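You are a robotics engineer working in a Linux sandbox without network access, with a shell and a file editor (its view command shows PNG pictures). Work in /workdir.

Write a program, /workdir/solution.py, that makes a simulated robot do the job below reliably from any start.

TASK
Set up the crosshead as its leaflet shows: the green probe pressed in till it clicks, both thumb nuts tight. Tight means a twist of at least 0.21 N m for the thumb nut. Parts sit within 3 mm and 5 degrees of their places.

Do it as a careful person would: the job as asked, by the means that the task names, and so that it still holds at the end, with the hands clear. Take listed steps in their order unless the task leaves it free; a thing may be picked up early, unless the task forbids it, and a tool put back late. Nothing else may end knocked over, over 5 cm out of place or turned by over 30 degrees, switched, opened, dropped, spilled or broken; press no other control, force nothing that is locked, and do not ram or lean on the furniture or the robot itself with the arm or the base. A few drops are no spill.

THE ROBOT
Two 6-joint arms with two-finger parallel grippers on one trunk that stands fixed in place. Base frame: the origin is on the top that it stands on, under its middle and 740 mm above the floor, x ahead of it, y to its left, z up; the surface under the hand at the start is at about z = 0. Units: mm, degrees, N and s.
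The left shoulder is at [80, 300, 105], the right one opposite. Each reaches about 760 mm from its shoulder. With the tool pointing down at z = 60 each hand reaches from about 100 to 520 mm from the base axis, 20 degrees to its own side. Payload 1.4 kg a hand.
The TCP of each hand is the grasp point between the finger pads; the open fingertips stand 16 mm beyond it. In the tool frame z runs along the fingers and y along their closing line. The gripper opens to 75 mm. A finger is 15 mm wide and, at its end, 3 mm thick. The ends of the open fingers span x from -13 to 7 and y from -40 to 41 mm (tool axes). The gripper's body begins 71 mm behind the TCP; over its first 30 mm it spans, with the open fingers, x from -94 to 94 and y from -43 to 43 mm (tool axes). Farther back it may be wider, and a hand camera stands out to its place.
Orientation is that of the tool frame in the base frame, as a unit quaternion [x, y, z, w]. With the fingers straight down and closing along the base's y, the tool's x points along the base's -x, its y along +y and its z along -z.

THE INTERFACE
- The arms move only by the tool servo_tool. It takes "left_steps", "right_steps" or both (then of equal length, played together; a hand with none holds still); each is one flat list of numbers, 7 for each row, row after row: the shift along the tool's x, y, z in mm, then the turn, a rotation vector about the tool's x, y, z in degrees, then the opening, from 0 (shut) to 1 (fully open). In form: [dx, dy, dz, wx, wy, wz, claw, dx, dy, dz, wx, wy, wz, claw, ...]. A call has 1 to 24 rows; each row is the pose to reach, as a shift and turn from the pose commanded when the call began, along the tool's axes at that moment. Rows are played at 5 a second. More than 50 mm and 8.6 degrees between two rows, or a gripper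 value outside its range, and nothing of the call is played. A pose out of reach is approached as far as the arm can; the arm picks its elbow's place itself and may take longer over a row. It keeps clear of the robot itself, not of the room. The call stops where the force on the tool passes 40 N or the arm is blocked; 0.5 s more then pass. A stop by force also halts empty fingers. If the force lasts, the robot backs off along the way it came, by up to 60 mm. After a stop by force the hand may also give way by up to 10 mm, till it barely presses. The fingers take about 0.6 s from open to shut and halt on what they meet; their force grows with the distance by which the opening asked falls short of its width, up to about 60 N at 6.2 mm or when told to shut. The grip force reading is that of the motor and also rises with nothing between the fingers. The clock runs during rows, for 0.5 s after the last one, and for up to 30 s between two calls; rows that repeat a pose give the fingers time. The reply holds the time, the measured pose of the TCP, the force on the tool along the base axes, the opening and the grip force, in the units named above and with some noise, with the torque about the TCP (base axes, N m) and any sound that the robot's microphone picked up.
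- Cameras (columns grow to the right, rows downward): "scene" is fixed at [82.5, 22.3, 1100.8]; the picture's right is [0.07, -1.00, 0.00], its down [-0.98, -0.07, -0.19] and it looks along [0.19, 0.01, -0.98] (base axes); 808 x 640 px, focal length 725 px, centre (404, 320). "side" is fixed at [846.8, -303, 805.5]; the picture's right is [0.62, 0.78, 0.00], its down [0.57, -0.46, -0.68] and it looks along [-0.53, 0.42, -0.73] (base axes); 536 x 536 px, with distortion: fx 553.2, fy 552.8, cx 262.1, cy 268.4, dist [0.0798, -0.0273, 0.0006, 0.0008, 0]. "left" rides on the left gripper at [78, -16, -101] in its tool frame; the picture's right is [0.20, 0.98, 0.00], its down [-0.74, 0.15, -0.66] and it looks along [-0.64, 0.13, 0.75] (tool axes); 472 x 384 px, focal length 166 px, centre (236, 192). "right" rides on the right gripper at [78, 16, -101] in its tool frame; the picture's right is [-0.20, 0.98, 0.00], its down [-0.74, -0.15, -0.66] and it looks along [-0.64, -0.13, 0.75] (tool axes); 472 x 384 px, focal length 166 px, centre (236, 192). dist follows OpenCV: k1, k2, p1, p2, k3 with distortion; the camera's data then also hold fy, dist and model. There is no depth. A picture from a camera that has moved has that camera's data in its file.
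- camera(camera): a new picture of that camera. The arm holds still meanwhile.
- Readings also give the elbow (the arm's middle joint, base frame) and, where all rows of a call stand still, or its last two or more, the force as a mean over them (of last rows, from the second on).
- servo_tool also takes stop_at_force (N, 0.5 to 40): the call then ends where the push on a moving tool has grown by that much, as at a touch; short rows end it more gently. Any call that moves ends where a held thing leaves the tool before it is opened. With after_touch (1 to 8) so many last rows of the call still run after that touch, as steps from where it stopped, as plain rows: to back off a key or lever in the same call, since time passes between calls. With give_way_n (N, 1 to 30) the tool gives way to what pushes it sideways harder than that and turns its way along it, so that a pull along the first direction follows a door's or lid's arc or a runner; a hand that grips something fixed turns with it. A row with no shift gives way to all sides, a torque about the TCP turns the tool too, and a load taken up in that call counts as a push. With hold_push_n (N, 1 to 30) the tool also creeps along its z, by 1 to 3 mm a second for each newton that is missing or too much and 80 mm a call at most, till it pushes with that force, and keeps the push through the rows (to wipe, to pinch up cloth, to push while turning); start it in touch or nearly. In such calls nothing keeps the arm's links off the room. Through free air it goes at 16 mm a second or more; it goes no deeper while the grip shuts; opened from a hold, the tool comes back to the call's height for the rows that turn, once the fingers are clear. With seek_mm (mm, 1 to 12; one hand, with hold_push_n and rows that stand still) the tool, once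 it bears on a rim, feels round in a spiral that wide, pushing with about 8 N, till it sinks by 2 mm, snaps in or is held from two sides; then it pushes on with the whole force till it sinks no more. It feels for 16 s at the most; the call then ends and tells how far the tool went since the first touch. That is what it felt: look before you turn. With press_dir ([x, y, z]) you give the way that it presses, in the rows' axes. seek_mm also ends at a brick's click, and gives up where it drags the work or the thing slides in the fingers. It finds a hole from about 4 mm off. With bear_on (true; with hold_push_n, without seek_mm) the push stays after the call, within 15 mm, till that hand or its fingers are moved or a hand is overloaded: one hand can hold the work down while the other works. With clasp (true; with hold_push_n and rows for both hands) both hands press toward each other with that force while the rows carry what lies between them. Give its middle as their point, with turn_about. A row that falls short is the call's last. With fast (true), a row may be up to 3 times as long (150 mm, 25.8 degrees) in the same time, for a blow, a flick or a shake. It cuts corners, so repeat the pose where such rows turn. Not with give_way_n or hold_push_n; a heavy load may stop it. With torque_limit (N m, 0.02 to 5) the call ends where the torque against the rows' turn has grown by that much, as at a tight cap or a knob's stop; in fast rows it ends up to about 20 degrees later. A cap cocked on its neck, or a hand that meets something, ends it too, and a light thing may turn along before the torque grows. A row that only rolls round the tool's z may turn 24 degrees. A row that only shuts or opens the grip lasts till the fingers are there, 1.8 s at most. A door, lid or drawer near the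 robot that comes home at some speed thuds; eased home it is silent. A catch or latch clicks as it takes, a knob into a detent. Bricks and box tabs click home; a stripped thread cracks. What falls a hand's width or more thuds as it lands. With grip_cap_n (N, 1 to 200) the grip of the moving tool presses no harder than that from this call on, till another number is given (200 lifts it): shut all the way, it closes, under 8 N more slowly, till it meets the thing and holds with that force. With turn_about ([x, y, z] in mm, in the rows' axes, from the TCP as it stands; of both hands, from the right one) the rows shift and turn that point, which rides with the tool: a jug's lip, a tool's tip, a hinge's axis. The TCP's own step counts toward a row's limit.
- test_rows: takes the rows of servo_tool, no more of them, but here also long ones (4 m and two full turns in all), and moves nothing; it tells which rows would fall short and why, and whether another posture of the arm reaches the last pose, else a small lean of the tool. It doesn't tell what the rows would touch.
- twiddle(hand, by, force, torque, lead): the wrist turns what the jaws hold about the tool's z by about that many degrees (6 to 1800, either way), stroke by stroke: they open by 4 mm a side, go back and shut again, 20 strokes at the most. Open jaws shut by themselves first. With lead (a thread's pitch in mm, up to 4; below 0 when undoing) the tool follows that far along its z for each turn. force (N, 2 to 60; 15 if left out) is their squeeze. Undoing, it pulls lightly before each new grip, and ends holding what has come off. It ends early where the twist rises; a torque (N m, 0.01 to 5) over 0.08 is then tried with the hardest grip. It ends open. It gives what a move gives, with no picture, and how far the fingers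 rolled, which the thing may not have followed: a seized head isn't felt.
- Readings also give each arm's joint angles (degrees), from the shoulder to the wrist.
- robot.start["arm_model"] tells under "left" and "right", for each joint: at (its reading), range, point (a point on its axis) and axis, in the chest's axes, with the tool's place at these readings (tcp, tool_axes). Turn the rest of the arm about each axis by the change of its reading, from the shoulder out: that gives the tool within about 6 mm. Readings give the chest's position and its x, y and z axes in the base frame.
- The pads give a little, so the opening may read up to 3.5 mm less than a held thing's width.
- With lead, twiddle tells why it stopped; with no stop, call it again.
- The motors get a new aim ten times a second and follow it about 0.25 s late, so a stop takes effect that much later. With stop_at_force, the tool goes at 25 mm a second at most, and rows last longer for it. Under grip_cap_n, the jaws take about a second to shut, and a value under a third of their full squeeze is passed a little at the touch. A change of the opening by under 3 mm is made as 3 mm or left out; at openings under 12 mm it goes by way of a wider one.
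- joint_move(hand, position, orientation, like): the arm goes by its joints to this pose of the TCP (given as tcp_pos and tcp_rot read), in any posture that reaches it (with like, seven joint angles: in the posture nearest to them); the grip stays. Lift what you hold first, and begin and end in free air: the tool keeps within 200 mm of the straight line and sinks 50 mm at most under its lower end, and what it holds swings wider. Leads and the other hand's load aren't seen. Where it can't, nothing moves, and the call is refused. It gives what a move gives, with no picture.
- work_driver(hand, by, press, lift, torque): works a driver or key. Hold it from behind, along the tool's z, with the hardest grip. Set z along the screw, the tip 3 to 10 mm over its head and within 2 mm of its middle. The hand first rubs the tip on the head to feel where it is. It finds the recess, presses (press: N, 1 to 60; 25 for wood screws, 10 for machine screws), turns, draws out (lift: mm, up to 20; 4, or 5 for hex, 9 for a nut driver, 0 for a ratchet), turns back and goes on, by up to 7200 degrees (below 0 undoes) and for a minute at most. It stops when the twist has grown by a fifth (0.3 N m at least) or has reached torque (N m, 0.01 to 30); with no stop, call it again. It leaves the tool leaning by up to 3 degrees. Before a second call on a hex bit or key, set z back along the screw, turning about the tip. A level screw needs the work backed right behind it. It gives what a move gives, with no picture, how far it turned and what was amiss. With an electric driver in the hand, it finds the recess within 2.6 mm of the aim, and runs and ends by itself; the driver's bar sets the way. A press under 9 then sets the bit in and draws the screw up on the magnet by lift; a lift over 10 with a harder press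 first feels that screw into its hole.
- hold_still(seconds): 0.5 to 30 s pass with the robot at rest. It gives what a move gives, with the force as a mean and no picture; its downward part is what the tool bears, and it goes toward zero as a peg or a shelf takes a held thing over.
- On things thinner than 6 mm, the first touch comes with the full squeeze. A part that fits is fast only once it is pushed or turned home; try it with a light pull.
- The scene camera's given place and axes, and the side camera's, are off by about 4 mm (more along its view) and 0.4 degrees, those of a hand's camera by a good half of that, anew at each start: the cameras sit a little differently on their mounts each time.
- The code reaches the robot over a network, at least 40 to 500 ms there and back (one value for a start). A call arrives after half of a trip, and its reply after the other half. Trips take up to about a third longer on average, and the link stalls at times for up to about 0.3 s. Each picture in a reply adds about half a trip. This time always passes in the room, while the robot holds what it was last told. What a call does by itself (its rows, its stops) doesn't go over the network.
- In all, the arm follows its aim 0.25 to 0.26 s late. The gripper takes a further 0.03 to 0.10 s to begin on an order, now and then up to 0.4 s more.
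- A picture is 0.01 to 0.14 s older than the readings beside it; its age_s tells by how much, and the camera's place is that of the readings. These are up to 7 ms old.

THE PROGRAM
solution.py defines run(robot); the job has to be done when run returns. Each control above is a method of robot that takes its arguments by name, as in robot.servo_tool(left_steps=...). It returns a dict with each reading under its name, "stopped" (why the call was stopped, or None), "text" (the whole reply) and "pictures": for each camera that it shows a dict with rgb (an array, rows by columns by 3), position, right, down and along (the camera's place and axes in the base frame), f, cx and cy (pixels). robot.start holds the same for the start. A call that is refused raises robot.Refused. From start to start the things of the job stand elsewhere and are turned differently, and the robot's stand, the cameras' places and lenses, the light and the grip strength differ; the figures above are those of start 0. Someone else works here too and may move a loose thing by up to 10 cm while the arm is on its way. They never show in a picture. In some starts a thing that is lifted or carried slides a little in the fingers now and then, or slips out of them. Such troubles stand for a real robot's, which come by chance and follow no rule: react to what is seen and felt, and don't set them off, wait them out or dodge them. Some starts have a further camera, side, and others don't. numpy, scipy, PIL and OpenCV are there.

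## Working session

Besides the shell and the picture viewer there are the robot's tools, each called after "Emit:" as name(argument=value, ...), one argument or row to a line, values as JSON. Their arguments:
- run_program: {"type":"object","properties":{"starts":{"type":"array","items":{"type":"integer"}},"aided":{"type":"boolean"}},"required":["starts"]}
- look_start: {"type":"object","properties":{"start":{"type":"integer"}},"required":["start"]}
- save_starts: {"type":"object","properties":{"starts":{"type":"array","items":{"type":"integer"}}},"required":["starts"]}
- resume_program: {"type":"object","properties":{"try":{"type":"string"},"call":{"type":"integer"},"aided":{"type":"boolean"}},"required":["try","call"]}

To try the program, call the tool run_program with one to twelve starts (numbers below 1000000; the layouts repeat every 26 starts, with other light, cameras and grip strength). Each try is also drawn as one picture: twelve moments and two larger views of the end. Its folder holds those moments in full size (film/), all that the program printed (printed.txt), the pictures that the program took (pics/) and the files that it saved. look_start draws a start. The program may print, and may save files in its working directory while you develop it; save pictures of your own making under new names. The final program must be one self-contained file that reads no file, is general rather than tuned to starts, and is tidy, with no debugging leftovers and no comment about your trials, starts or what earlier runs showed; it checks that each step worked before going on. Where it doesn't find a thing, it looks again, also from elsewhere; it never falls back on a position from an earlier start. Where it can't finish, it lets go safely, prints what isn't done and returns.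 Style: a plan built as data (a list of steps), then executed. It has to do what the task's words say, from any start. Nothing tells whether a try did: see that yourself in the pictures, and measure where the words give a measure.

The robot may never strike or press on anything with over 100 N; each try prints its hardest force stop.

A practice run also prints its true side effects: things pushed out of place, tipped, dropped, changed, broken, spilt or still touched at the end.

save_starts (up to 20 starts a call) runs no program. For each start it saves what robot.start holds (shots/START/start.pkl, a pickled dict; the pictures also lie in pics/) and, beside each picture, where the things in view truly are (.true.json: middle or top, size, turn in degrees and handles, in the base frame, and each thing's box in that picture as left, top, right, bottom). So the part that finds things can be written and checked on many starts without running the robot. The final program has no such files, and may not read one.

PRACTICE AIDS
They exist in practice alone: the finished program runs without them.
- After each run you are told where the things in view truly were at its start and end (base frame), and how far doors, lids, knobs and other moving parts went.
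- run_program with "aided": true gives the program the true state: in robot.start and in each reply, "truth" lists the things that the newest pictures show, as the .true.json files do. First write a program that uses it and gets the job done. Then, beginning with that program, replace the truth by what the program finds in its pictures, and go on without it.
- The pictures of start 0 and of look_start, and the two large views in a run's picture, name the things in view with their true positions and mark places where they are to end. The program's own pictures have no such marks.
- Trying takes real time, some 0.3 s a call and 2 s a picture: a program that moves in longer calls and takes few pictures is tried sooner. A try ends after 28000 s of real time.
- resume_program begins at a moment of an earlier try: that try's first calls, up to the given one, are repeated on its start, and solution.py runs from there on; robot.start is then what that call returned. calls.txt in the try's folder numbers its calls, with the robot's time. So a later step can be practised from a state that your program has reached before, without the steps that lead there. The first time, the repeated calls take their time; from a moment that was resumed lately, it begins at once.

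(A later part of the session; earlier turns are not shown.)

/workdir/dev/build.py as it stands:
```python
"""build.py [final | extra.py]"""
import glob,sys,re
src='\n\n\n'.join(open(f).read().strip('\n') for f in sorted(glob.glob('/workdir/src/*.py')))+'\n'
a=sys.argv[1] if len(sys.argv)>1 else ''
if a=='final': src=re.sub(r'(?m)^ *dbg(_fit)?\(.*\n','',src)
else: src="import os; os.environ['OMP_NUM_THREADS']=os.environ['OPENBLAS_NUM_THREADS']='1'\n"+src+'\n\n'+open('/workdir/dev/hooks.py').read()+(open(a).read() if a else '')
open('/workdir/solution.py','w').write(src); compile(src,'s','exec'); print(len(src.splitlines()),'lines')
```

Emit:
run_program(
  starts=[0,2,3,8,9,10],
  aided=true,
)

```text
start 0: the program ran to its end; ended at 661 s after 446 calls; force stops 1, the hardest at 40 N; side effects: none; picture: runs/049_start0/film.png
truly, at the start (base frame, mm): flow sleeve middle [339.0, 306.0, 20.0], turned -126.0 degrees; brass guider middle [468.0, 252.0, 22.0], turned -176.0 degrees; melt ring middle [242.0, 438.0, 8.0], turned 2.0 degrees; die carrier middle [524.0, 328.0, 11.0], turned 9.0 degrees; nosed die middle [230.0, 236.0, 13.0], turned -85.0 degrees; clamp plate middle [245.0, -90.0, 5.0], turned -106.0 degrees; thrust collar middle [448.0, 147.0, 5.0], turned 154.0 degrees; thrust collar middle [282.0, -207.0, 5.0], turned 37.0 degrees; cartridge heater middle [552.0, 87.0, 29.0], turned -161.0 degrees; cartridge heater middle [210.0, 9.0, 29.0], turned -168.0 degrees; cartridge heater middle [421.0, 26.0, 29.0], turned 98.0 degrees; cartridge heater middle [430.0, -316.0, 29.0], turned 170.0 degrees; thumb nut middle [325.0, -144.0, 7.0], turned 171.0 degrees; thumb nut middle [146.0, 137.0, 7.0], turned -137.0 degrees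; heat probe middle [470.0, -5.0, 45.0], turned -90.0 degrees; die polish tin middle [680.0, -405.0, 18.0], turned -42.0 degrees
truly, at the end (base frame, mm): flow sleeve middle [325.0, 125.0, 60.0], turned 146.0 degrees; brass guider middle [325.0, 125.0, 90.0], turned 23.0 degrees; melt ring middle [242.0, 438.0, 8.0], turned 2.0 degrees; die carrier middle [524.0, 328.0, 11.0], turned 9.0 degrees; nosed die middle [230.0, 236.0, 13.0], turned -85.0 degrees; clamp plate middle [245.0, -90.0, 5.0], turned -106.0 degrees; thrust collar middle [448.0, 147.0, 5.0], turned 154.0 degrees; thrust collar middle [282.0, -207.0, 5.0], turned 37.0 degrees; cartridge heater middle [552.0, 87.0, 29.0], turned -161.0 degrees; cartridge heater middle [171.0, 84.0, 7.0], turned -155.0 degrees; cartridge heater middle [365.0, 165.0, 61.0], turned 106.0 degrees; cartridge heater middle [430.0, -316.0, 29.0], turned 170.0 degrees; thumb nut middle [325.0, -144.0, 7.0], turned 171.0 degrees; thumb nut middle [146.0, 137.0, 7.0], turned -137.0 degrees; heat probe middle [283.0, 125.0, 69.0], turned -176.0 degrees

start 2: the program ran to its end; ended at 432 s after 237 calls; force stops 0; side effects: none; picture: runs/049_start2/film.png
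truly, at the start (base frame, mm): flow sleeve middle [362.0, 373.0, 20.0], turned 159.0 degrees; brass guider middle [363.0, 286.0, 22.0], turned -138.0 degrees; melt ring middle [194.0, 58.0, 8.0], turned 44.0 degrees; die carrier middle [205.0, 326.0, 11.0], turned 148.0 degrees; nosed die middle [535.0, 462.0, 13.0], turned 108.0 degrees; clamp plate middle [289.0, -123.0, 5.0], turned -60.0 degrees; thrust collar middle [184.0, 239.0, 5.0], turned -128.0 degrees; thrust collar middle [354.0, -240.0, 5.0], turned -92.0 degrees; cartridge heater middle [478.0, 157.0, 29.0], turned 68.0 degrees; cartridge heater middle [88.0, -59.0, 29.0], turned -16.0 degrees; cartridge heater middle [509.0, 102.0, 29.0], turned 97.0 degrees; cartridge heater middle [521.0, 52.0, 29.0], turned 78.0 degrees; thumb nut middle [387.0, -94.0, 7.0], turned 106.0 degrees; thumb nut middle [400.0, 14.0, 7.0], turned -133.0 degrees; heat probe middle [470.0, -5.0, 45.0], turned -90.0 degrees; die polish tin middle [680.0, -405.0, 18.0], turned -42.0 degrees
truly, at the end (base frame, mm): flow sleeve middle [325.0, 125.0, 60.0], turned 59.0 degrees; brass guider middle [324.0, 125.0, 90.0], turned 66.0 degrees; melt ring middle [194.0, 58.0, 8.0], turned 44.0 degrees; die carrier middle [205.0, 326.0, 11.0], turned 148.0 degrees; nosed die middle [535.0, 462.0, 13.0], turned 108.0 degrees; clamp plate middle [289.0, -123.0, 5.0], turned -60.0 degrees; thrust collar middle [184.0, 239.0, 5.0], turned -128.0 degrees; thrust collar middle [354.0, -240.0, 5.0], turned -92.0 degrees; cartridge heater middle [517.0, 144.0, 7.0], turned 72.0 degrees; cartridge heater middle [285.0, 310.0, 7.0], turned 28.0 degrees; cartridge heater middle [365.0, 165.0, 61.0], turned 68.0 degrees; cartridge heater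 middle [522.0, 52.0, 29.0], turned 77.0 degrees; thumb nut middle [387.0, -94.0, 7.0], turned 106.0 degrees; thumb nut middle [400.0, 14.0, 7.0], turned -133.0 degrees; heat probe middle [283.0, 125.0, 69.0], turned 177.0 degrees

start 3: the program ran to its end; ended at 762 s after 504 calls; force stops 0; side effects: none; picture: runs/049_start3/film.png
truly, at the start (base frame, mm): flow sleeve middle [476.0, 120.0, 20.0], turned -141.0 degrees; brass guider middle [125.0, 124.0, 22.0], turned -120.0 degrees; melt ring middle [389.0, 280.0, 8.0], turned -161.0 degrees; die carrier middle [264.0, 191.0, 11.0], turned 127.0 degrees; nosed die middle [506.0, 236.0, 13.0], turned -118.0 degrees; clamp plate middle [219.0, -38.0, 5.0], turned -60.0 degrees; thrust collar middle [170.0, 194.0, 5.0], turned -111.0 degrees; thrust collar middle [368.0, -284.0, 5.0], turned 52.0 degrees; cartridge heater middle [352.0, -139.0, 29.0], turned 85.0 degrees; cartridge heater middle [466.0, 17.0, 29.0], turned 101.0 degrees; cartridge heater middle [284.0, -131.0, 29.0], turned 120.0 degrees; cartridge heater middle [257.0, -307.0, 29.0], turned -175.0 degrees; thumb nut middle [602.0, -228.0, 7.0], turned -10.0 degrees; thumb nut middle [372.0, -61.0, 7.0], turned 26.0 degrees; heat probe middle [470.0, -55.0, 45.0], turned -90.0 degrees; copper paste tin middle [710.0, -345.0, 30.0], turned -52.0 degrees
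truly, at the end (base frame, mm): flow sleeve middle [325.0, 75.0, 60.0], turned 150.0 degrees; brass guider middle [325.0, 75.0, 90.0], turned -69.0 degrees; melt ring middle [389.0, 280.0, 8.0], turned -161.0 degrees; die carrier middle [264.0, 191.0, 11.0], turned 127.0 degrees; nosed die middle [506.0, 236.0, 13.0], turned -118.0 degrees; clamp plate middle [219.0, -38.0, 5.0], turned -60.0 degrees; thrust collar middle [170.0, 194.0, 5.0], turned -111.0 degrees; thrust collar middle [368.0, -284.0, 5.0], turned 52.0 degrees; cartridge heater middle [365.0, 115.0, 61.0], turned 174.0 degrees; cartridge heater middle [501.0, 21.0, 7.0], turned 100.0 degrees; cartridge heater middle [456.0, 76.0, 7.0], turned -136.0 degrees; cartridge heater middle [257.0, -307.0, 29.0], turned -175.0 degrees; thumb nut middle [602.0, -228.0, 7.0], turned -10.0 degrees; thumb nut middle [372.0, -61.0, 7.0], turned 26.0 degrees; heat probe middle [283.0, 75.0, 69.0], turned -59.0 degrees

start 8: the program ran to its end; ended at 690 s after 360 calls; force stops 0; side effects: none; picture: runs/049_start8/film.png
truly, at the start (base frame, mm): flow sleeve middle [248.0, 555.0, 20.0], turned -74.0 degrees; brass guider middle [210.0, 346.0, 22.0], turned 109.0 degrees; melt ring middle [292.0, 425.0, 8.0], turned -56.0 degrees; die carrier middle [429.0, 377.0, 11.0], turned -83.0 degrees; nosed die middle [511.0, 430.0, 13.0], turned -15.0 degrees; clamp plate middle [298.0, -120.0, 5.0], turned -110.0 degrees; thrust collar middle [357.0, 89.0, 5.0], turned 27.0 degrees; thrust collar middle [166.0, 280.0, 5.0], turned 177.0 degrees; cartridge heater middle [535.0, 190.0, 29.0], turned 136.0 degrees; cartridge heater middle [400.0, 105.0, 29.0], turned 62.0 degrees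; cartridge heater middle [291.0, 100.0, 29.0], turned -96.0 degrees; cartridge heater middle [248.0, 60.0, 29.0], turned -34.0 degrees; thumb nut middle [310.0, 352.0, 7.0], turned -62.0 degrees; thumb nut middle [448.0, 156.0, 7.0], turned -103.0 degrees; heat probe middle [470.0, 95.0, 45.0], turned -90.0 degrees; crosshead leaflet middle [664.0, 197.0, 133.0], turned -89.0 degrees
truly, at the end (base frame, mm): flow sleeve middle [325.0, 225.0, 60.0], turned 148.0 degrees; brass guider middle [325.0, 225.0, 90.0], turned 86.0 degrees; melt ring middle [292.0, 425.0, 8.0], turned -56.0 degrees; die carrier middle [429.0, 377.0, 11.0], turned -83.0 degrees; nosed die middle [511.0, 430.0, 13.0], turned -15.0 degrees; clamp plate middle [298.0, -120.0, 5.0], turned -110.0 degrees; thrust collar middle [297.0, 103.0, 5.0], turned 21.0 degrees; thrust collar middle [166.0, 280.0, 5.0], turned 177.0 degrees; cartridge heater middle [535.0, 190.0, 29.0], turned 136.0 degrees; cartridge heater middle [413.0, 73.0, 7.0], turned 26.0 degrees; cartridge heater middle [365.0, 265.0, 61.0], turned -56.0 degrees; cartridge heater middle [231.0, 80.0, 7.0], turned 24.0 degrees; thumb nut middle [294.0, 384.0, 7.0], turned -67.0 degrees; thumb nut middle [448.0, 156.0, 7.0], turned -103.0 degrees; heat probe middle [283.0, 225.0, 69.0], turned 1.0 degrees

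start 9: the program ran to its end; ended at 2977 s after 1031 calls; force stops 0; side effects: none; picture: runs/049_start9/film.png
truly, at the start (base frame, mm): flow sleeve middle [300.0, 284.0, 20.0], turned 17.0 degrees; brass guider middle [165.0, 278.0, 22.0], turned -13.0 degrees; melt ring middle [487.0, 237.0, 8.0], turned -67.0 degrees; die carrier middle [187.0, 367.0, 11.0], turned 101.0 degrees; nosed die middle [332.0, 460.0, 13.0], turned -120.0 degrees; clamp plate middle [293.0, -29.0, 5.0], turned 166.0 degrees; thrust collar middle [414.0, -272.0, 5.0], turned -7.0 degrees; thrust collar middle [580.0, -61.0, 5.0], turned -75.0 degrees; cartridge heater middle [443.0, 98.0, 29.0], turned 3.0 degrees; cartridge heater middle [571.0, -160.0, 29.0], turned -6.0 degrees; cartridge heater middle [575.0, -112.0, 29.0], turned 162.0 degrees; cartridge heater middle [528.0, 51.0, 29.0], turned -7.0 degrees; thumb nut middle [468.0, 142.0, 7.0], turned -64.0 degrees; thumb nut middle [135.0, -41.0, 7.0], turned -26.0 degrees; heat probe middle [470.0, -5.0, 45.0], turned -90.0 degrees; crosshead leaflet middle [664.0, 184.0, 133.0], turned -93.0 degrees
truly, at the end (base frame, mm): flow sleeve middle [325.0, 125.0, 60.0], turned -74.0 degrees; brass guider middle [112.0, 358.0, 13.0], turned -24.0 degrees; melt ring middle [487.0, 237.0, 8.0], turned -67.0 degrees; die carrier middle [187.0, 367.0, 11.0], turned 101.0 degrees; nosed die middle [332.0, 460.0, 13.0], turned -120.0 degrees; clamp plate middle [293.0, -29.0, 5.0], turned 166.0 degrees; thrust collar middle [414.0, -272.0, 5.0], turned -7.0 degrees; thrust collar middle [580.0, -61.0, 5.0], turned -75.0 degrees; cartridge heater middle [451.0, 117.0, 7.0], turned -168.0 degrees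; cartridge heater middle [571.0, -160.0, 29.0], turned -6.0 degrees; cartridge heater middle [575.0, -112.0, 29.0], turned 162.0 degrees; cartridge heater middle [365.0, 165.0, 61.0], turned -37.0 degrees; thumb nut middle [468.0, 142.0, 7.0], turned -64.0 degrees; thumb nut middle [135.0, -41.0, 7.0], turned -26.0 degrees; heat probe middle [283.0, 125.0, 69.0], turned 12.0 degrees

start 10: the program ran to its end; ended at 1303 s after 511 calls; force stops 0; side effects: none; picture: runs/049_start10/film.png
truly, at the start (base frame, mm): flow sleeve middle [211.0, -85.0, 20.0], turned 60.0 degrees; brass guider middle [178.0, -151.0, 22.0], turned -55.0 degrees; melt ring middle [480.0, -138.0, 8.0], turned -139.0 degrees; die carrier middle [285.0, 33.0, 11.0], turned -80.0 degrees; nosed die middle [397.0, 39.0, 13.0], turned -82.0 degrees; clamp plate middle [258.0, -359.0, 5.0], turned 162.0 degrees; thrust collar middle [495.0, -261.0, 5.0], turned 57.0 degrees; thrust collar middle [471.0, -25.0, 5.0], turned -8.0 degrees; cartridge heater middle [366.0, -9.0, 29.0], turned 171.0 degrees; cartridge heater middle [322.0, -76.0, 29.0], turned 55.0 degrees; cartridge heater middle [578.0, -463.0, 29.0], turned 1.0 degrees; cartridge heater middle [666.0, -409.0, 29.0], turned 172.0 degrees; thumb nut middle [556.0, -86.0, 7.0], turned -24.0 degrees; thumb nut middle [453.0, -451.0, 7.0], turned 124.0 degrees; heat probe middle [548.0, -166.0, 45.0], turned -45.0 degrees; tooling clipboard middle [244.0, 392.0, 6.0], turned -38.0 degrees
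truly, at the end (base frame, mm): flow sleeve middle [354.0, -177.0, 60.0], turned -34.0 degrees; brass guider middle [354.0, -177.0, 90.0], turned 135.0 degrees; melt ring middle [480.0, -138.0, 8.0], turned -139.0 degrees; die carrier middle [285.0, 33.0, 11.0], turned -80.0 degrees; nosed die middle [397.0, 39.0, 13.0], turned -82.0 degrees; clamp plate middle [258.0, -359.0, 5.0], turned 162.0 degrees; thrust collar middle [495.0, -261.0, 5.0], turned 57.0 degrees; thrust collar middle [471.0, -25.0, 5.0], turned -8.0 degrees; cartridge heater middle [349.0, -27.0, 7.0], turned 134.0 degrees; cartridge heater middle [353.0, -120.0, 61.0], turned -61.0 degrees; cartridge heater middle [578.0, -463.0, 29.0], turned 1.0 degrees; cartridge heater middle [666.0, -409.0, 29.0], turned 172.0 degrees; thumb nut middle [556.0, -86.0, 7.0], turned -24.0 degrees; thumb nut middle [453.0, -451.0, 7.0], turned 124.0 degrees; heat probe middle [324.0, -207.0, 69.0], turned 123.0 degrees
```

```bash
cd /workdir; for s in 9 10; do echo == $s; grep -E "TROUBLE|STOPPED|rake|examined|RESULT|hold |set down|DROP|END|TRUTH (brass|heat)" runs/049_start$s/log.txt | cut -c1-130; done
```

```text
== 9
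2 t12 RESULT 0 None
3 t12 RESULT 1 None
4 t12 RESULT 2 None
18 t49 RESULT 3 None
33 t81 RESULT 4 None
33 t81 hold sleeve left 4.55 tilt 10 [-0.69  0.   32.96] 0 -90 bank -0.00
59 t115 RESULT 5 None
62 t115 hold guider left 19.75 tilt 0 [-1.  0. 12.] 25 -85 bank 0.00
75 t136 TRUTH brass guider [166. 280.  66.] 0
76 t140 DROP guider [332.32 178.39 168.32]
77 t142 TROUBLE dropped
82 t155 TRUTH brass guider [112. 358.  13.] 117
118 t301 examined guider 0.78 [123.71 350.85  22.75] 118.00 72.22
120 t308 examined guider 0.66 [122.71 349.84  22.75] 118.00 69.97
143 t308 TROUBLE the guider is out of reach
179 t476 hold guider right 13.81 tilt 40 [ 3.08  0.   15.54] 35 bank 0.00
181 t491 TROUBLE the guider is not where it was seen
222 t650 examined guider 0.75 [124.57 351.35  22.75] 118.00 71.68
224 t658 examined guider 0.67 [123.02 349.5   22.75] 118.00 70.71
248 t658 TROUBLE the guider is out of reach
289 t846 examined guider 0.74 [123.71 351.75  22.75] 118.00 70.91
291 t853 examined guider 0.71 [123.18 349.93  22.75] 118.00 70.15
315 t853 TROUBLE the guider is out of reach
356 t1039 examined guider 0.75 [123.7  351.26  22.75] 118.00 71.76
358 t1047 examined guider 0.68 [121.8  349.34  22.75] 118.00 70.86
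382 t1047 TROUBLE the guider is out of reach
423 t1236 examined guider 0.73 [124.3  351.63  22.75] 118.00 71.94
425 t1243 examined guider 0.67 [122.58 349.65  22.75] 118.00 70.68
449 t1243 TROUBLE the guider is out of reach
490 t1431 examined guider 0.70 [124.07 352.1   22.75] 118.00 71.09
492 t1438 examined guider 0.66 [123.37 349.72  22.75] 118.00 70.02
516 t1438 TROUBLE the guider is out of reach
557 t1624 examined guider 0.82 [123.31 351.18  22.75] 118.00 71.11
559 t1631 examined guider 0.59 [122.92 349.67  22.75] 118.00 70.22
582 t1631 TROUBLE the guider is out of reach
623 t1817 examined guider 0.76 [123.5  351.    22.75] 118.00 72.21
625 t1824 examined guider 0.66 [122.02 349.45  22.75] 118.00 69.95
649 t1824 TROUBLE the guider is out of reach
649 t1824 RESULT 6 the guider is out of reach
649 t1824 hold heater left 3.95 tilt 5 [-0.92  0.   40.48] -30 -20 bank -0.00
661 t1873 DROP heater [475.73  93.38 132.25]
662 t1874 TROUBLE dropped
677 t1941 examined heater 0.69 [478.81 109.97   4.78] 84.50 120.54
677 t1941 hold heater left 10.61 tilt -15 [-1.62  0.   41.94] -270 65 bank 0.00
704 t1985 RESULT 10 None
704 t1985 hold probe left 3.94 tilt 25 [ 0.81  0.   37.32] -40 -40 bank -0.00
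717 t2003 TRUTH heat probe [472.  -6.  86.] 1
718 t2006 DROP probe [349.53  90.93 220.73]
719 t2007 TROUBLE dropped
722 t2017 TRUTH heat probe [420. 161.   7.] 90
736 t2090 examined probe 0.67 [417.97 156.91   6.8 ] 90.00 23.80
738 t2095 examined probe 0.62 [417.46 156.77   6.8 ] 90.00 26.75
738 t2095 hold probe left 13.65 tilt 95 [ 7.05  0.   35.53] 24 bank 0.00
747 t2110 TROUBLE the left hand was held back
774 t2222 examined probe 0.75 [417.56 152.93   6.8 ] 90.00 27.48
776 t2227 examined probe 0.61 [417.63 158.38   6.8 ] 90.00 26.99
776 t2227 hold probe left 19.39 tilt 95 [ 7.05  0.   35.53] 27 bank 0.00
785 t2242 TROUBLE the left hand was held back
812 t2353 examined probe 0.69 [417.72 154.38   6.8 ] 90.00 26.79
814 t2357 examined probe 0.66 [417.24 157.29   6.8 ] 90.00 26.46
814 t2357 hold probe left 25.25 tilt 95 [ 7.05  0.   35.53] 27 bank 0.00
823 t2374 TROUBLE the left hand was held back
848 t2480 examined probe 0.74 [418.28 153.99   6.8 ] 90.00 26.80
850 t2485 examined probe 0.60 [417.17 156.9    6.8 ] 90.00 26.65
850 t2485 TROUBLE the probe is out of reach
890 t2677 examined probe 0.68 [418.46 155.33   6.8 ] 90.00 26.93
892 t2682 examined probe 0.62 [416.54 159.06   6.8 ] 90.00 22.03
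892 t2682 hold probe left 31.41 tilt 95 [ 7.05  0.   35.53] 27 bank 0.00
901 t2698 TROUBLE the left hand was held back
943 t2866 examined probe 0.69 [419.12 154.44   6.8 ] 90.00 26.70
945 t2871 examined probe 0.64 [417.05 156.96   6.8 ] 90.00 26.37
945 t2871 hold probe left 38.26 tilt 95 [ 7.05  0.   35.53] 27 bank 0.00
954 t2886 TRUTH heat probe [419. 161.  29.] 90
979 t2886 set down [268.5  250.08   6.8 ] 60.00 [27.34 26.59 25.27 24.94 99 25.07 26.99 25.94 25.15 99 32.26 99 99 26.34 99 32.80 
982 t2906 TRUTH heat probe [263. 257.  35.] 90
990 t2914 hold probe left 23.13 tilt 63 [ 6.27  0.   39.88] 60 -35 bank 0.00
992 t2919 TRUTH heat probe [263. 257.   7.] 90
1000 t2928 TRUTH heat probe [260. 258.  30.] 90
1002 t2934 TRUTH heat probe [283. 125. 104.] 0
1004 t2935 TRUTH heat probe [281. 127.  97.] 0
1013 t2946 TRUTH heat probe [282. 125.  84.] 2
1017 t2951 RESULT 14 None
1029 t2970 RESULT 15 None
1031 t2977 END real 3641
== 10
2 t11 RESULT 0 None
3 t11 RESULT 1 None
4 t11 RESULT 2 None
17 t45 RESULT 3 None
31 t81 RESULT 4 None
31 t81 hold sleeve right 5.12 tilt 10 [-0.69  0.   32.96] 50 -45 bank -0.00
61 t129 RESULT 5 None
61 t129 hold guider right 3.50 tilt 10 [-0.69  0.   12.96] 20 -45 bank 0.00
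71 t144 TRUTH brass guider [ 176. -152.   63.] 0
72 t148 DROP guider [ 286.34 -154.65  170.97]
73 t149 TROUBLE dropped
78 t161 TRUTH brass guider [157.   8.  13.] 118
81 t177 examined guider 0.62 [171.12  -3.33  22.75] 118.00 145.26
83 t183 examined guider 0.66 [171.52  -5.54  22.75] 118.00 146.88
83 t183 hold guider left 10.23 tilt -110 [-6.86  0.   13.83] -33 bank 0.00
94 t203 TRUTH brass guider [157.   8.  53.] 116
104 t203 set down [206.47 133.82  15.  ] -23.43 [99 99 99 99 99 99 99 99 99 20.40 15.71 23.11 15.95 99 99 99 99 15.77 21.13 15.79 
106 t218 TRUTH brass guider [194. 121.  61.] 90
115 t231 hold guider left 15.61 tilt 63 [ 6.27  0.   16.88] -140 -55 bank -0.00
118 t240 TRUTH brass guider [194. 119.  15.] 90
126 t250 TRUTH brass guider [193. 119.  57.] 90
129 t258 TRUTH brass guider [ 349. -168.  107.] 1
131 t260 TRUTH brass guider [ 351. -172.  101.] 1
147 t278 TRUTH brass guider [ 352. -175.  101.] 1
172 t307 TRUTH brass guider [ 353. -177.   91.] 1
176 t312 RESULT 6 None
176 t312 hold heater right 5.36 tilt 5 [-0.92  0.   40.48] 40 25 bank -0.00
191 t341 DROP heater [380.67  -5.38  80.69]
192 t342 TROUBLE dropped
200 t369 examined heater 0.45 [372.52  -9.12   4.78] 84.50 -136.52
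202 t373 examined heater 0.54 [373.93  -9.92   4.78] 84.50 -141.03
202 t373 hold heater right 5.52 tilt 5 [-0.92  0.   40.48] -220 25 bank 0.00
237 t429 RESULT 10 None
237 t429 hold probe right 4.21 tilt 25 [ 0.81  0.   37.32] 10 15 bank -0.00
247 t442 TRUTH heat probe [ 548. -167.   83.] 2
248 t445 DROP probe [ 564.23 -162.88  150.85]
249 t446 TROUBLE dropped
254 t459 TRUTH heat probe [ 468. -195.   23.] 180
257 t474 examined probe 0.44 [ 460.11 -200.29    0.  ] 0.00 0.00
259 t479 examined probe 0.63 [ 487.87 -166.03    6.8 ] 90.00 -118.88
259 t479 TROUBLE the probe is out of reach
267 t537 examined probe 0.41 [ 436.78 -156.88    6.8 ] 90.00 -56.46
269 t542 examined probe 0.68 [ 487.16 -168.37    6.8 ] 90.00 -119.25
269 t542 TROUBLE the probe is out of reach
277 t600 examined probe 0.48 [ 460.28 -200.54    0.  ] 0.00 0.00
279 t605 examined probe 0.72 [ 488.14 -168.21    6.8 ] 90.00 -120.20
279 t605 TROUBLE the probe is out of reach
287 t663 examined probe 0.44 [ 431.47 -162.22    6.8 ] 90.00 -44.86
289 t668 examined probe 0.69 [ 488.84 -165.21    6.8 ] 90.00 -119.35
289 t668 rake right 176.29 -90.00 -40.49 [ 0.49  0.29 -0.82] [0.61 0.56 0.56]
291 t703 TROUBLE the probe is not where it was seen
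304 t744 examined probe 0.44 [ 431.04 -159.09    6.8 ] 90.00 -47.05
306 t750 examined probe 0.72 [ 486.65 -168.28    6.8 ] 90.00 -119.10
306 t750 TROUBLE the probe is out of reach
314 t807 examined probe 0.42 [ 434.22 -161.02    6.8 ] 90.00 -47.64
316 t812 examined probe 0.67 [ 445.19 -202.14    6.8 ] 90.00 92.78
316 t812 TROUBLE the probe is out of reach
357 t953 examined probe 0.60 [ 440.07 -170.7     6.8 ] 90.00 -44.57
359 t958 examined probe 0.66 [ 485.13 -168.65    6.8 ] 90.00 -115.79
359 t958 TROUBLE the probe is out of reach
401 t1106 examined probe 0.53 [ 437.81 -207.68    6.8 ] 90.00 20.34
403 t1112 examined probe 0.54 [ 500.22 -207.17    6.8 ] 90.00 150.90
403 t1112 rake right 56.90 -60.00 -110.00 [ 0.36  0.49 -0.79] [-0.81  0.59  0.  ]
411 t1146 TROUBLE the right hand was held back
417 t1160 TRUTH heat probe [ 485. -219.    7.] 90
420 t1174 examined probe 0.80 [ 502.43 -237.67    6.8 ] 90.00 128.58
422 t1179 examined probe 0.81 [ 504.89 -235.25    6.8 ] 90.00 127.98
422 t1179 hold probe right 11.92 tilt -80 [-7.41  0.   42.39] -52 bank 0.00
432 t1197 TRUTH heat probe [ 485. -220.   28.] 90
454 t1197 set down [142.38  14.78   6.8 ] 76.57 [25.05 99 99 99 99 33.61 99 25.53 29.52 33.77 25.60 99 25.40 25.81 99 25.70 25.10 
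457 t1220 TRUTH heat probe [158.   3.  32.] 90
464 t1229 hold probe right 16.58 tilt -45 [-5.3  0.  40.3] -220 -100 bank 0.00
466 t1233 TRUTH heat probe [159.   3.   7.] 90
482 t1258 TRUTH heat probe [ 323. -210.  105.] 1
484 t1260 TRUTH heat probe [ 324. -207.   96.] 1
489 t1267 TRUTH heat probe [ 324. -207.   84.] 0
493 t1271 RESULT 14 None
509 t1296 RESULT 15 None
511 t1303 END real 1631
```

```bash
cd /workdir; for s in 0 2 3 8; do echo == $s; grep -E "TROUBLE|STOPPED|rake|examined|hold |set down|DROP|END" runs/049_start$s/log.txt | cut -c1-110; done
```

```text
== 0
32 t74 hold sleeve left 4.70 tilt 10 [-0.69  0.   32.96] 0 -90 bank -0.00
59 t106 hold guider left 3.18 tilt 10 [-0.69  0.   12.96] -10 -90 bank 0.00
70 t122 DROP guider [386.43 144.88 170.13]
71 t124 TROUBLE dropped
79 t155 examined guider 0.66 [514.63 158.15  22.75] 118.00 3.44
81 t160 examined guider 0.63 [514.99 159.65  22.75] 118.00 14.04
81 t160 hold guider left 11.69 tilt 130 [ 5.95  0.   13.25] 3 bank 0.00
98 t174 set down [306.27 338.83  15.  ] 80.00 [99 99 99 99 99 99 99 99 99 99 99 99 99 99 99 99 99 21.83 99 99 
106 t198 hold guider left 14.63 tilt 63 [ 6.27  0.   16.88] 80 0 bank 0.00
232 t320 TROUBLE the guider does not go in
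235 t321 set down [313.73 248.83  15.  ] 100.00 [99 17.08 17.25 23.83 99 16.69 18.78 99 16.87 16.58 16.71 99 9
256 t391 examined guider 0.58 [316.44 247.78  15.  ] 90.00 99.93
258 t397 examined guider 0.70 [315.86 247.06  15.  ] 90.00 98.12
258 t397 hold guider left 16.58 tilt 60 [ 6.    0.   16.76] -262 -80 bank 0.00
328 t479 hold heater left 3.38 tilt 5 [-0.92  0.   40.48] -60 -20 bank 0.00
339 t494 DROP heater [187.13  44.37 140.59]
340 t495 TROUBLE dropped
348 t520 examined heater 0.60 [179.89  53.06   4.78] 84.50 115.10
350 t524 examined heater 0.68 [181.54  54.51   4.78] 84.50 116.12
350 t524 hold heater left 6.83 tilt 10 [-0.69  0.   40.96] -10 0 bank -0.00
377 t555 hold probe left 4.21 tilt 25 [ 0.81  0.   37.32] -40 -40 bank -0.00
389 t569 DROP probe [334.72  83.27 231.63]
390 t570 TROUBLE dropped
396 t592 examined probe 0.81 [584.99 176.78   6.8 ] 90.00 160.42
398 t595 examined probe 0.73 [583.72 179.71   6.8 ] 90.00 159.95
398 t595 hold probe left 17.39 tilt -45 [-5.3  0.  40.3] -20 -160 bank 0.00
441 t651 STOPPED stopped in row 3 (left hand): the force on the tool passed its limit at 40 N (the readings ar
446 t661 END real 847
== 2
32 t79 hold sleeve left 4.71 tilt 10 [-0.69  0.   32.96] 10 -90 bank -0.00
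56 t110 hold guider left 2.71 tilt 10 [-0.69  0.   12.96] 0 -90 bank 0.00
67 t129 DROP guider [369.72 156.38 160.54]
68 t130 TROUBLE dropped
76 t162 examined guider 0.80 [473.68 158.17   0.  ] 0.00 0.00
78 t169 examined guider 0.82 [475.12 157.45   0.  ] 0.00 0.00
78 t169 hold guider left 3.47 tilt 10 [-0.69  0.   12.96] -3 -90 bank 0.00
110 t211 hold heater left 4.49 tilt 5 [-0.92  0.   40.48] 0 -20 bank 0.00
121 t229 DROP heater [356.73  68.6  205.74]
122 t230 TROUBLE dropped
128 t250 examined heater 0.48 [305.79 283.93   4.78] 84.50 132.12
130 t255 examined heater 0.66 [301.59 281.76   4.78] 84.50 129.18
132 t260 examined heater 0.79 [491.04 145.84   4.78] 84.50 -18.72
134 t265 examined heater 0.78 [491.82 145.03   4.78] 84.50 -16.53
134 t265 hold heater left 9.14 tilt -10 [-1.28  0.   41.3 ] 90 60 bank 0.00
165 t305 hold probe left 4.14 tilt 25 [ 0.81  0.   37.32] -40 -40 bank -0.00
177 t324 DROP probe [330.48  77.18 225.96]
178 t325 TROUBLE dropped
184 t348 examined probe 0.78 [467.23  21.96   6.8 ] 90.00 67.99
186 t351 examined probe 0.74 [468.91  19.34   6.8 ] 90.00 69.60
186 t351 hold probe left 24.25 tilt -42 [-4.96  0.   40.07] -112 -160 bank 0.00
237 t432 END real 478
== 3
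31 t75 hold sleeve left 5.90 tilt 10 [-0.69  0.   32.96] -20 -90 bank -0.00
59 t105 hold guider left 3.24 tilt 10 [-0.69  0.   12.96] -40 -90 bank -0.00
70 t120 DROP guider [300.85  77.69 171.79]
71 t121 TROUBLE dropped
79 t154 examined guider 0.69 [433.18  60.92  15.  ] 90.00 -35.72
81 t160 examined guider 0.77 [434.84  57.92  15.  ] 90.00 -34.22
81 t160 hold guider left 13.17 tilt 100 [ 7.41  0.   11.61] -34 bank 0.00
105 t180 set down [283.73 351.17  15.  ] -100.00 [99 19.30 99 99 99 99 17.41 99 99 99 16.22 99 99 99 99 16.53 
116 t205 hold guider left 14.25 tilt 63 [ 6.27  0.   16.88] -100 0 bank 0.00
226 t308 TROUBLE the guider does not go in
235 t309 set down [253.73 308.83  15.  ] 100.00 [24.10 24.73 99 16.50 16.40 16.61 16.77 17.11 16.67 16.88 16.9
252 t360 examined guider 0.73 [257.74 309.59  15.  ] 90.00 98.45
254 t365 examined guider 0.76 [256.51 307.08  15.  ] 90.00 98.00
254 t365 hold guider left 16.36 tilt 63 [ 6.27  0.   16.88] -262 -80 bank 0.00
349 t464 hold heater left 12.02 tilt -10 [-1.28  0.   41.3 ] 50 60 bank 0.00
361 t482 DROP heater [415.64  73.81 158.87]
362 t483 TROUBLE dropped
370 t508 examined heater 0.77 [466.57  15.94   4.78] 84.50 8.09
372 t514 examined heater 0.77 [467.45  16.9    4.78] 84.50 8.43
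374 t520 examined heater 0.58 [422.48  76.15   4.78] 84.50 -0.12
376 t524 examined heater 0.81 [422.03  77.     4.78] 84.50 -0.09
376 t524 hold heater right 13.85 tilt 50 [ 4.66  0.   44.21] 30 -240 bank -0.00
407 t568 hold probe right 4.04 tilt 25 [ 0.81  0.   37.32] 30 60 bank 0.00
420 t585 DROP probe [259.38 -20.39 154.84]
421 t586 TROUBLE dropped
459 t695 examined probe 0.95 [259.17 -20.51   0.  ] 0.00 0.00
461 t700 examined probe 0.94 [259.17 -21.63   0.  ] 0.00 0.00
461 t700 hold probe left 2.43 tilt 10 [-0.69  0.   35.96] -48 -40 bank 0.00
504 t762 END real 958
== 8
37 t86 hold sleeve left 5.59 tilt 10 [-0.69  0.   32.96] 50 -90 bank 0.00
70 t125 hold guider left 4.50 tilt 5 [-0.92  0.   12.48] 50 -90 bank 0.00
82 t146 DROP guider [298.54 279.1  172.06]
83 t147 TROUBLE dropped
96 t202 examined guider 0.87 [349.   318.81   0.  ] 0.00 0.00
98 t211 examined guider 0.82 [348.38 321.4    0.  ] 0.00 0.00
98 t211 hold guider left 4.70 tilt 10 [-0.69  0.   12.96] 90 -90 bank 0.00
124 t251 hold heater left 3.83 tilt 5 [-0.92  0.   40.48] -50 0 bank -0.00
136 t266 DROP heater [255.5   45.08 141.91]
137 t267 TROUBLE dropped
151 t308 examined heater 0.64 [246.1   53.67   4.78] 84.50 129.72
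153 t312 examined heater 0.62 [247.78  55.24   4.78] 84.50 130.05
153 t312 hold heater left 3.84 tilt 5 [-0.92  0.   40.48] -40 0 bank -0.00
178 t344 hold probe left 3.51 tilt 20 [ 0.19  0.   36.88] -20 -20 bank -0.00
190 t358 DROP probe [368.28 131.8  155.52]
191 t359 TROUBLE dropped
205 t400 examined probe 0.74 [376.11 154.02   6.8 ] 90.00 -101.54
207 t404 examined probe 0.74 [385.45 159.38   6.8 ] 90.00 -108.97
207 t404 rake right 65.86 -120.00 -168.73 [ 0.65  0.29 -0.71] [-0.29  0.95  0.12]
214 t439 TROUBLE the probe is not where it was seen
258 t561 examined probe 0.71 [376.71 161.61   6.8 ] 90.00 -105.18
260 t565 examined probe 0.71 [379.98 157.83   6.8 ] 90.00 -106.86
263 t565 hold probe left 25.03 tilt 63 [ 6.27  0.   39.88] -105 15 bank 0.00
360 t690 END real 798
```

```bash
cd /workdir; rm -rf src_049; cp -r src src_049; python dev/build.py
```

```text
2262 lines
```

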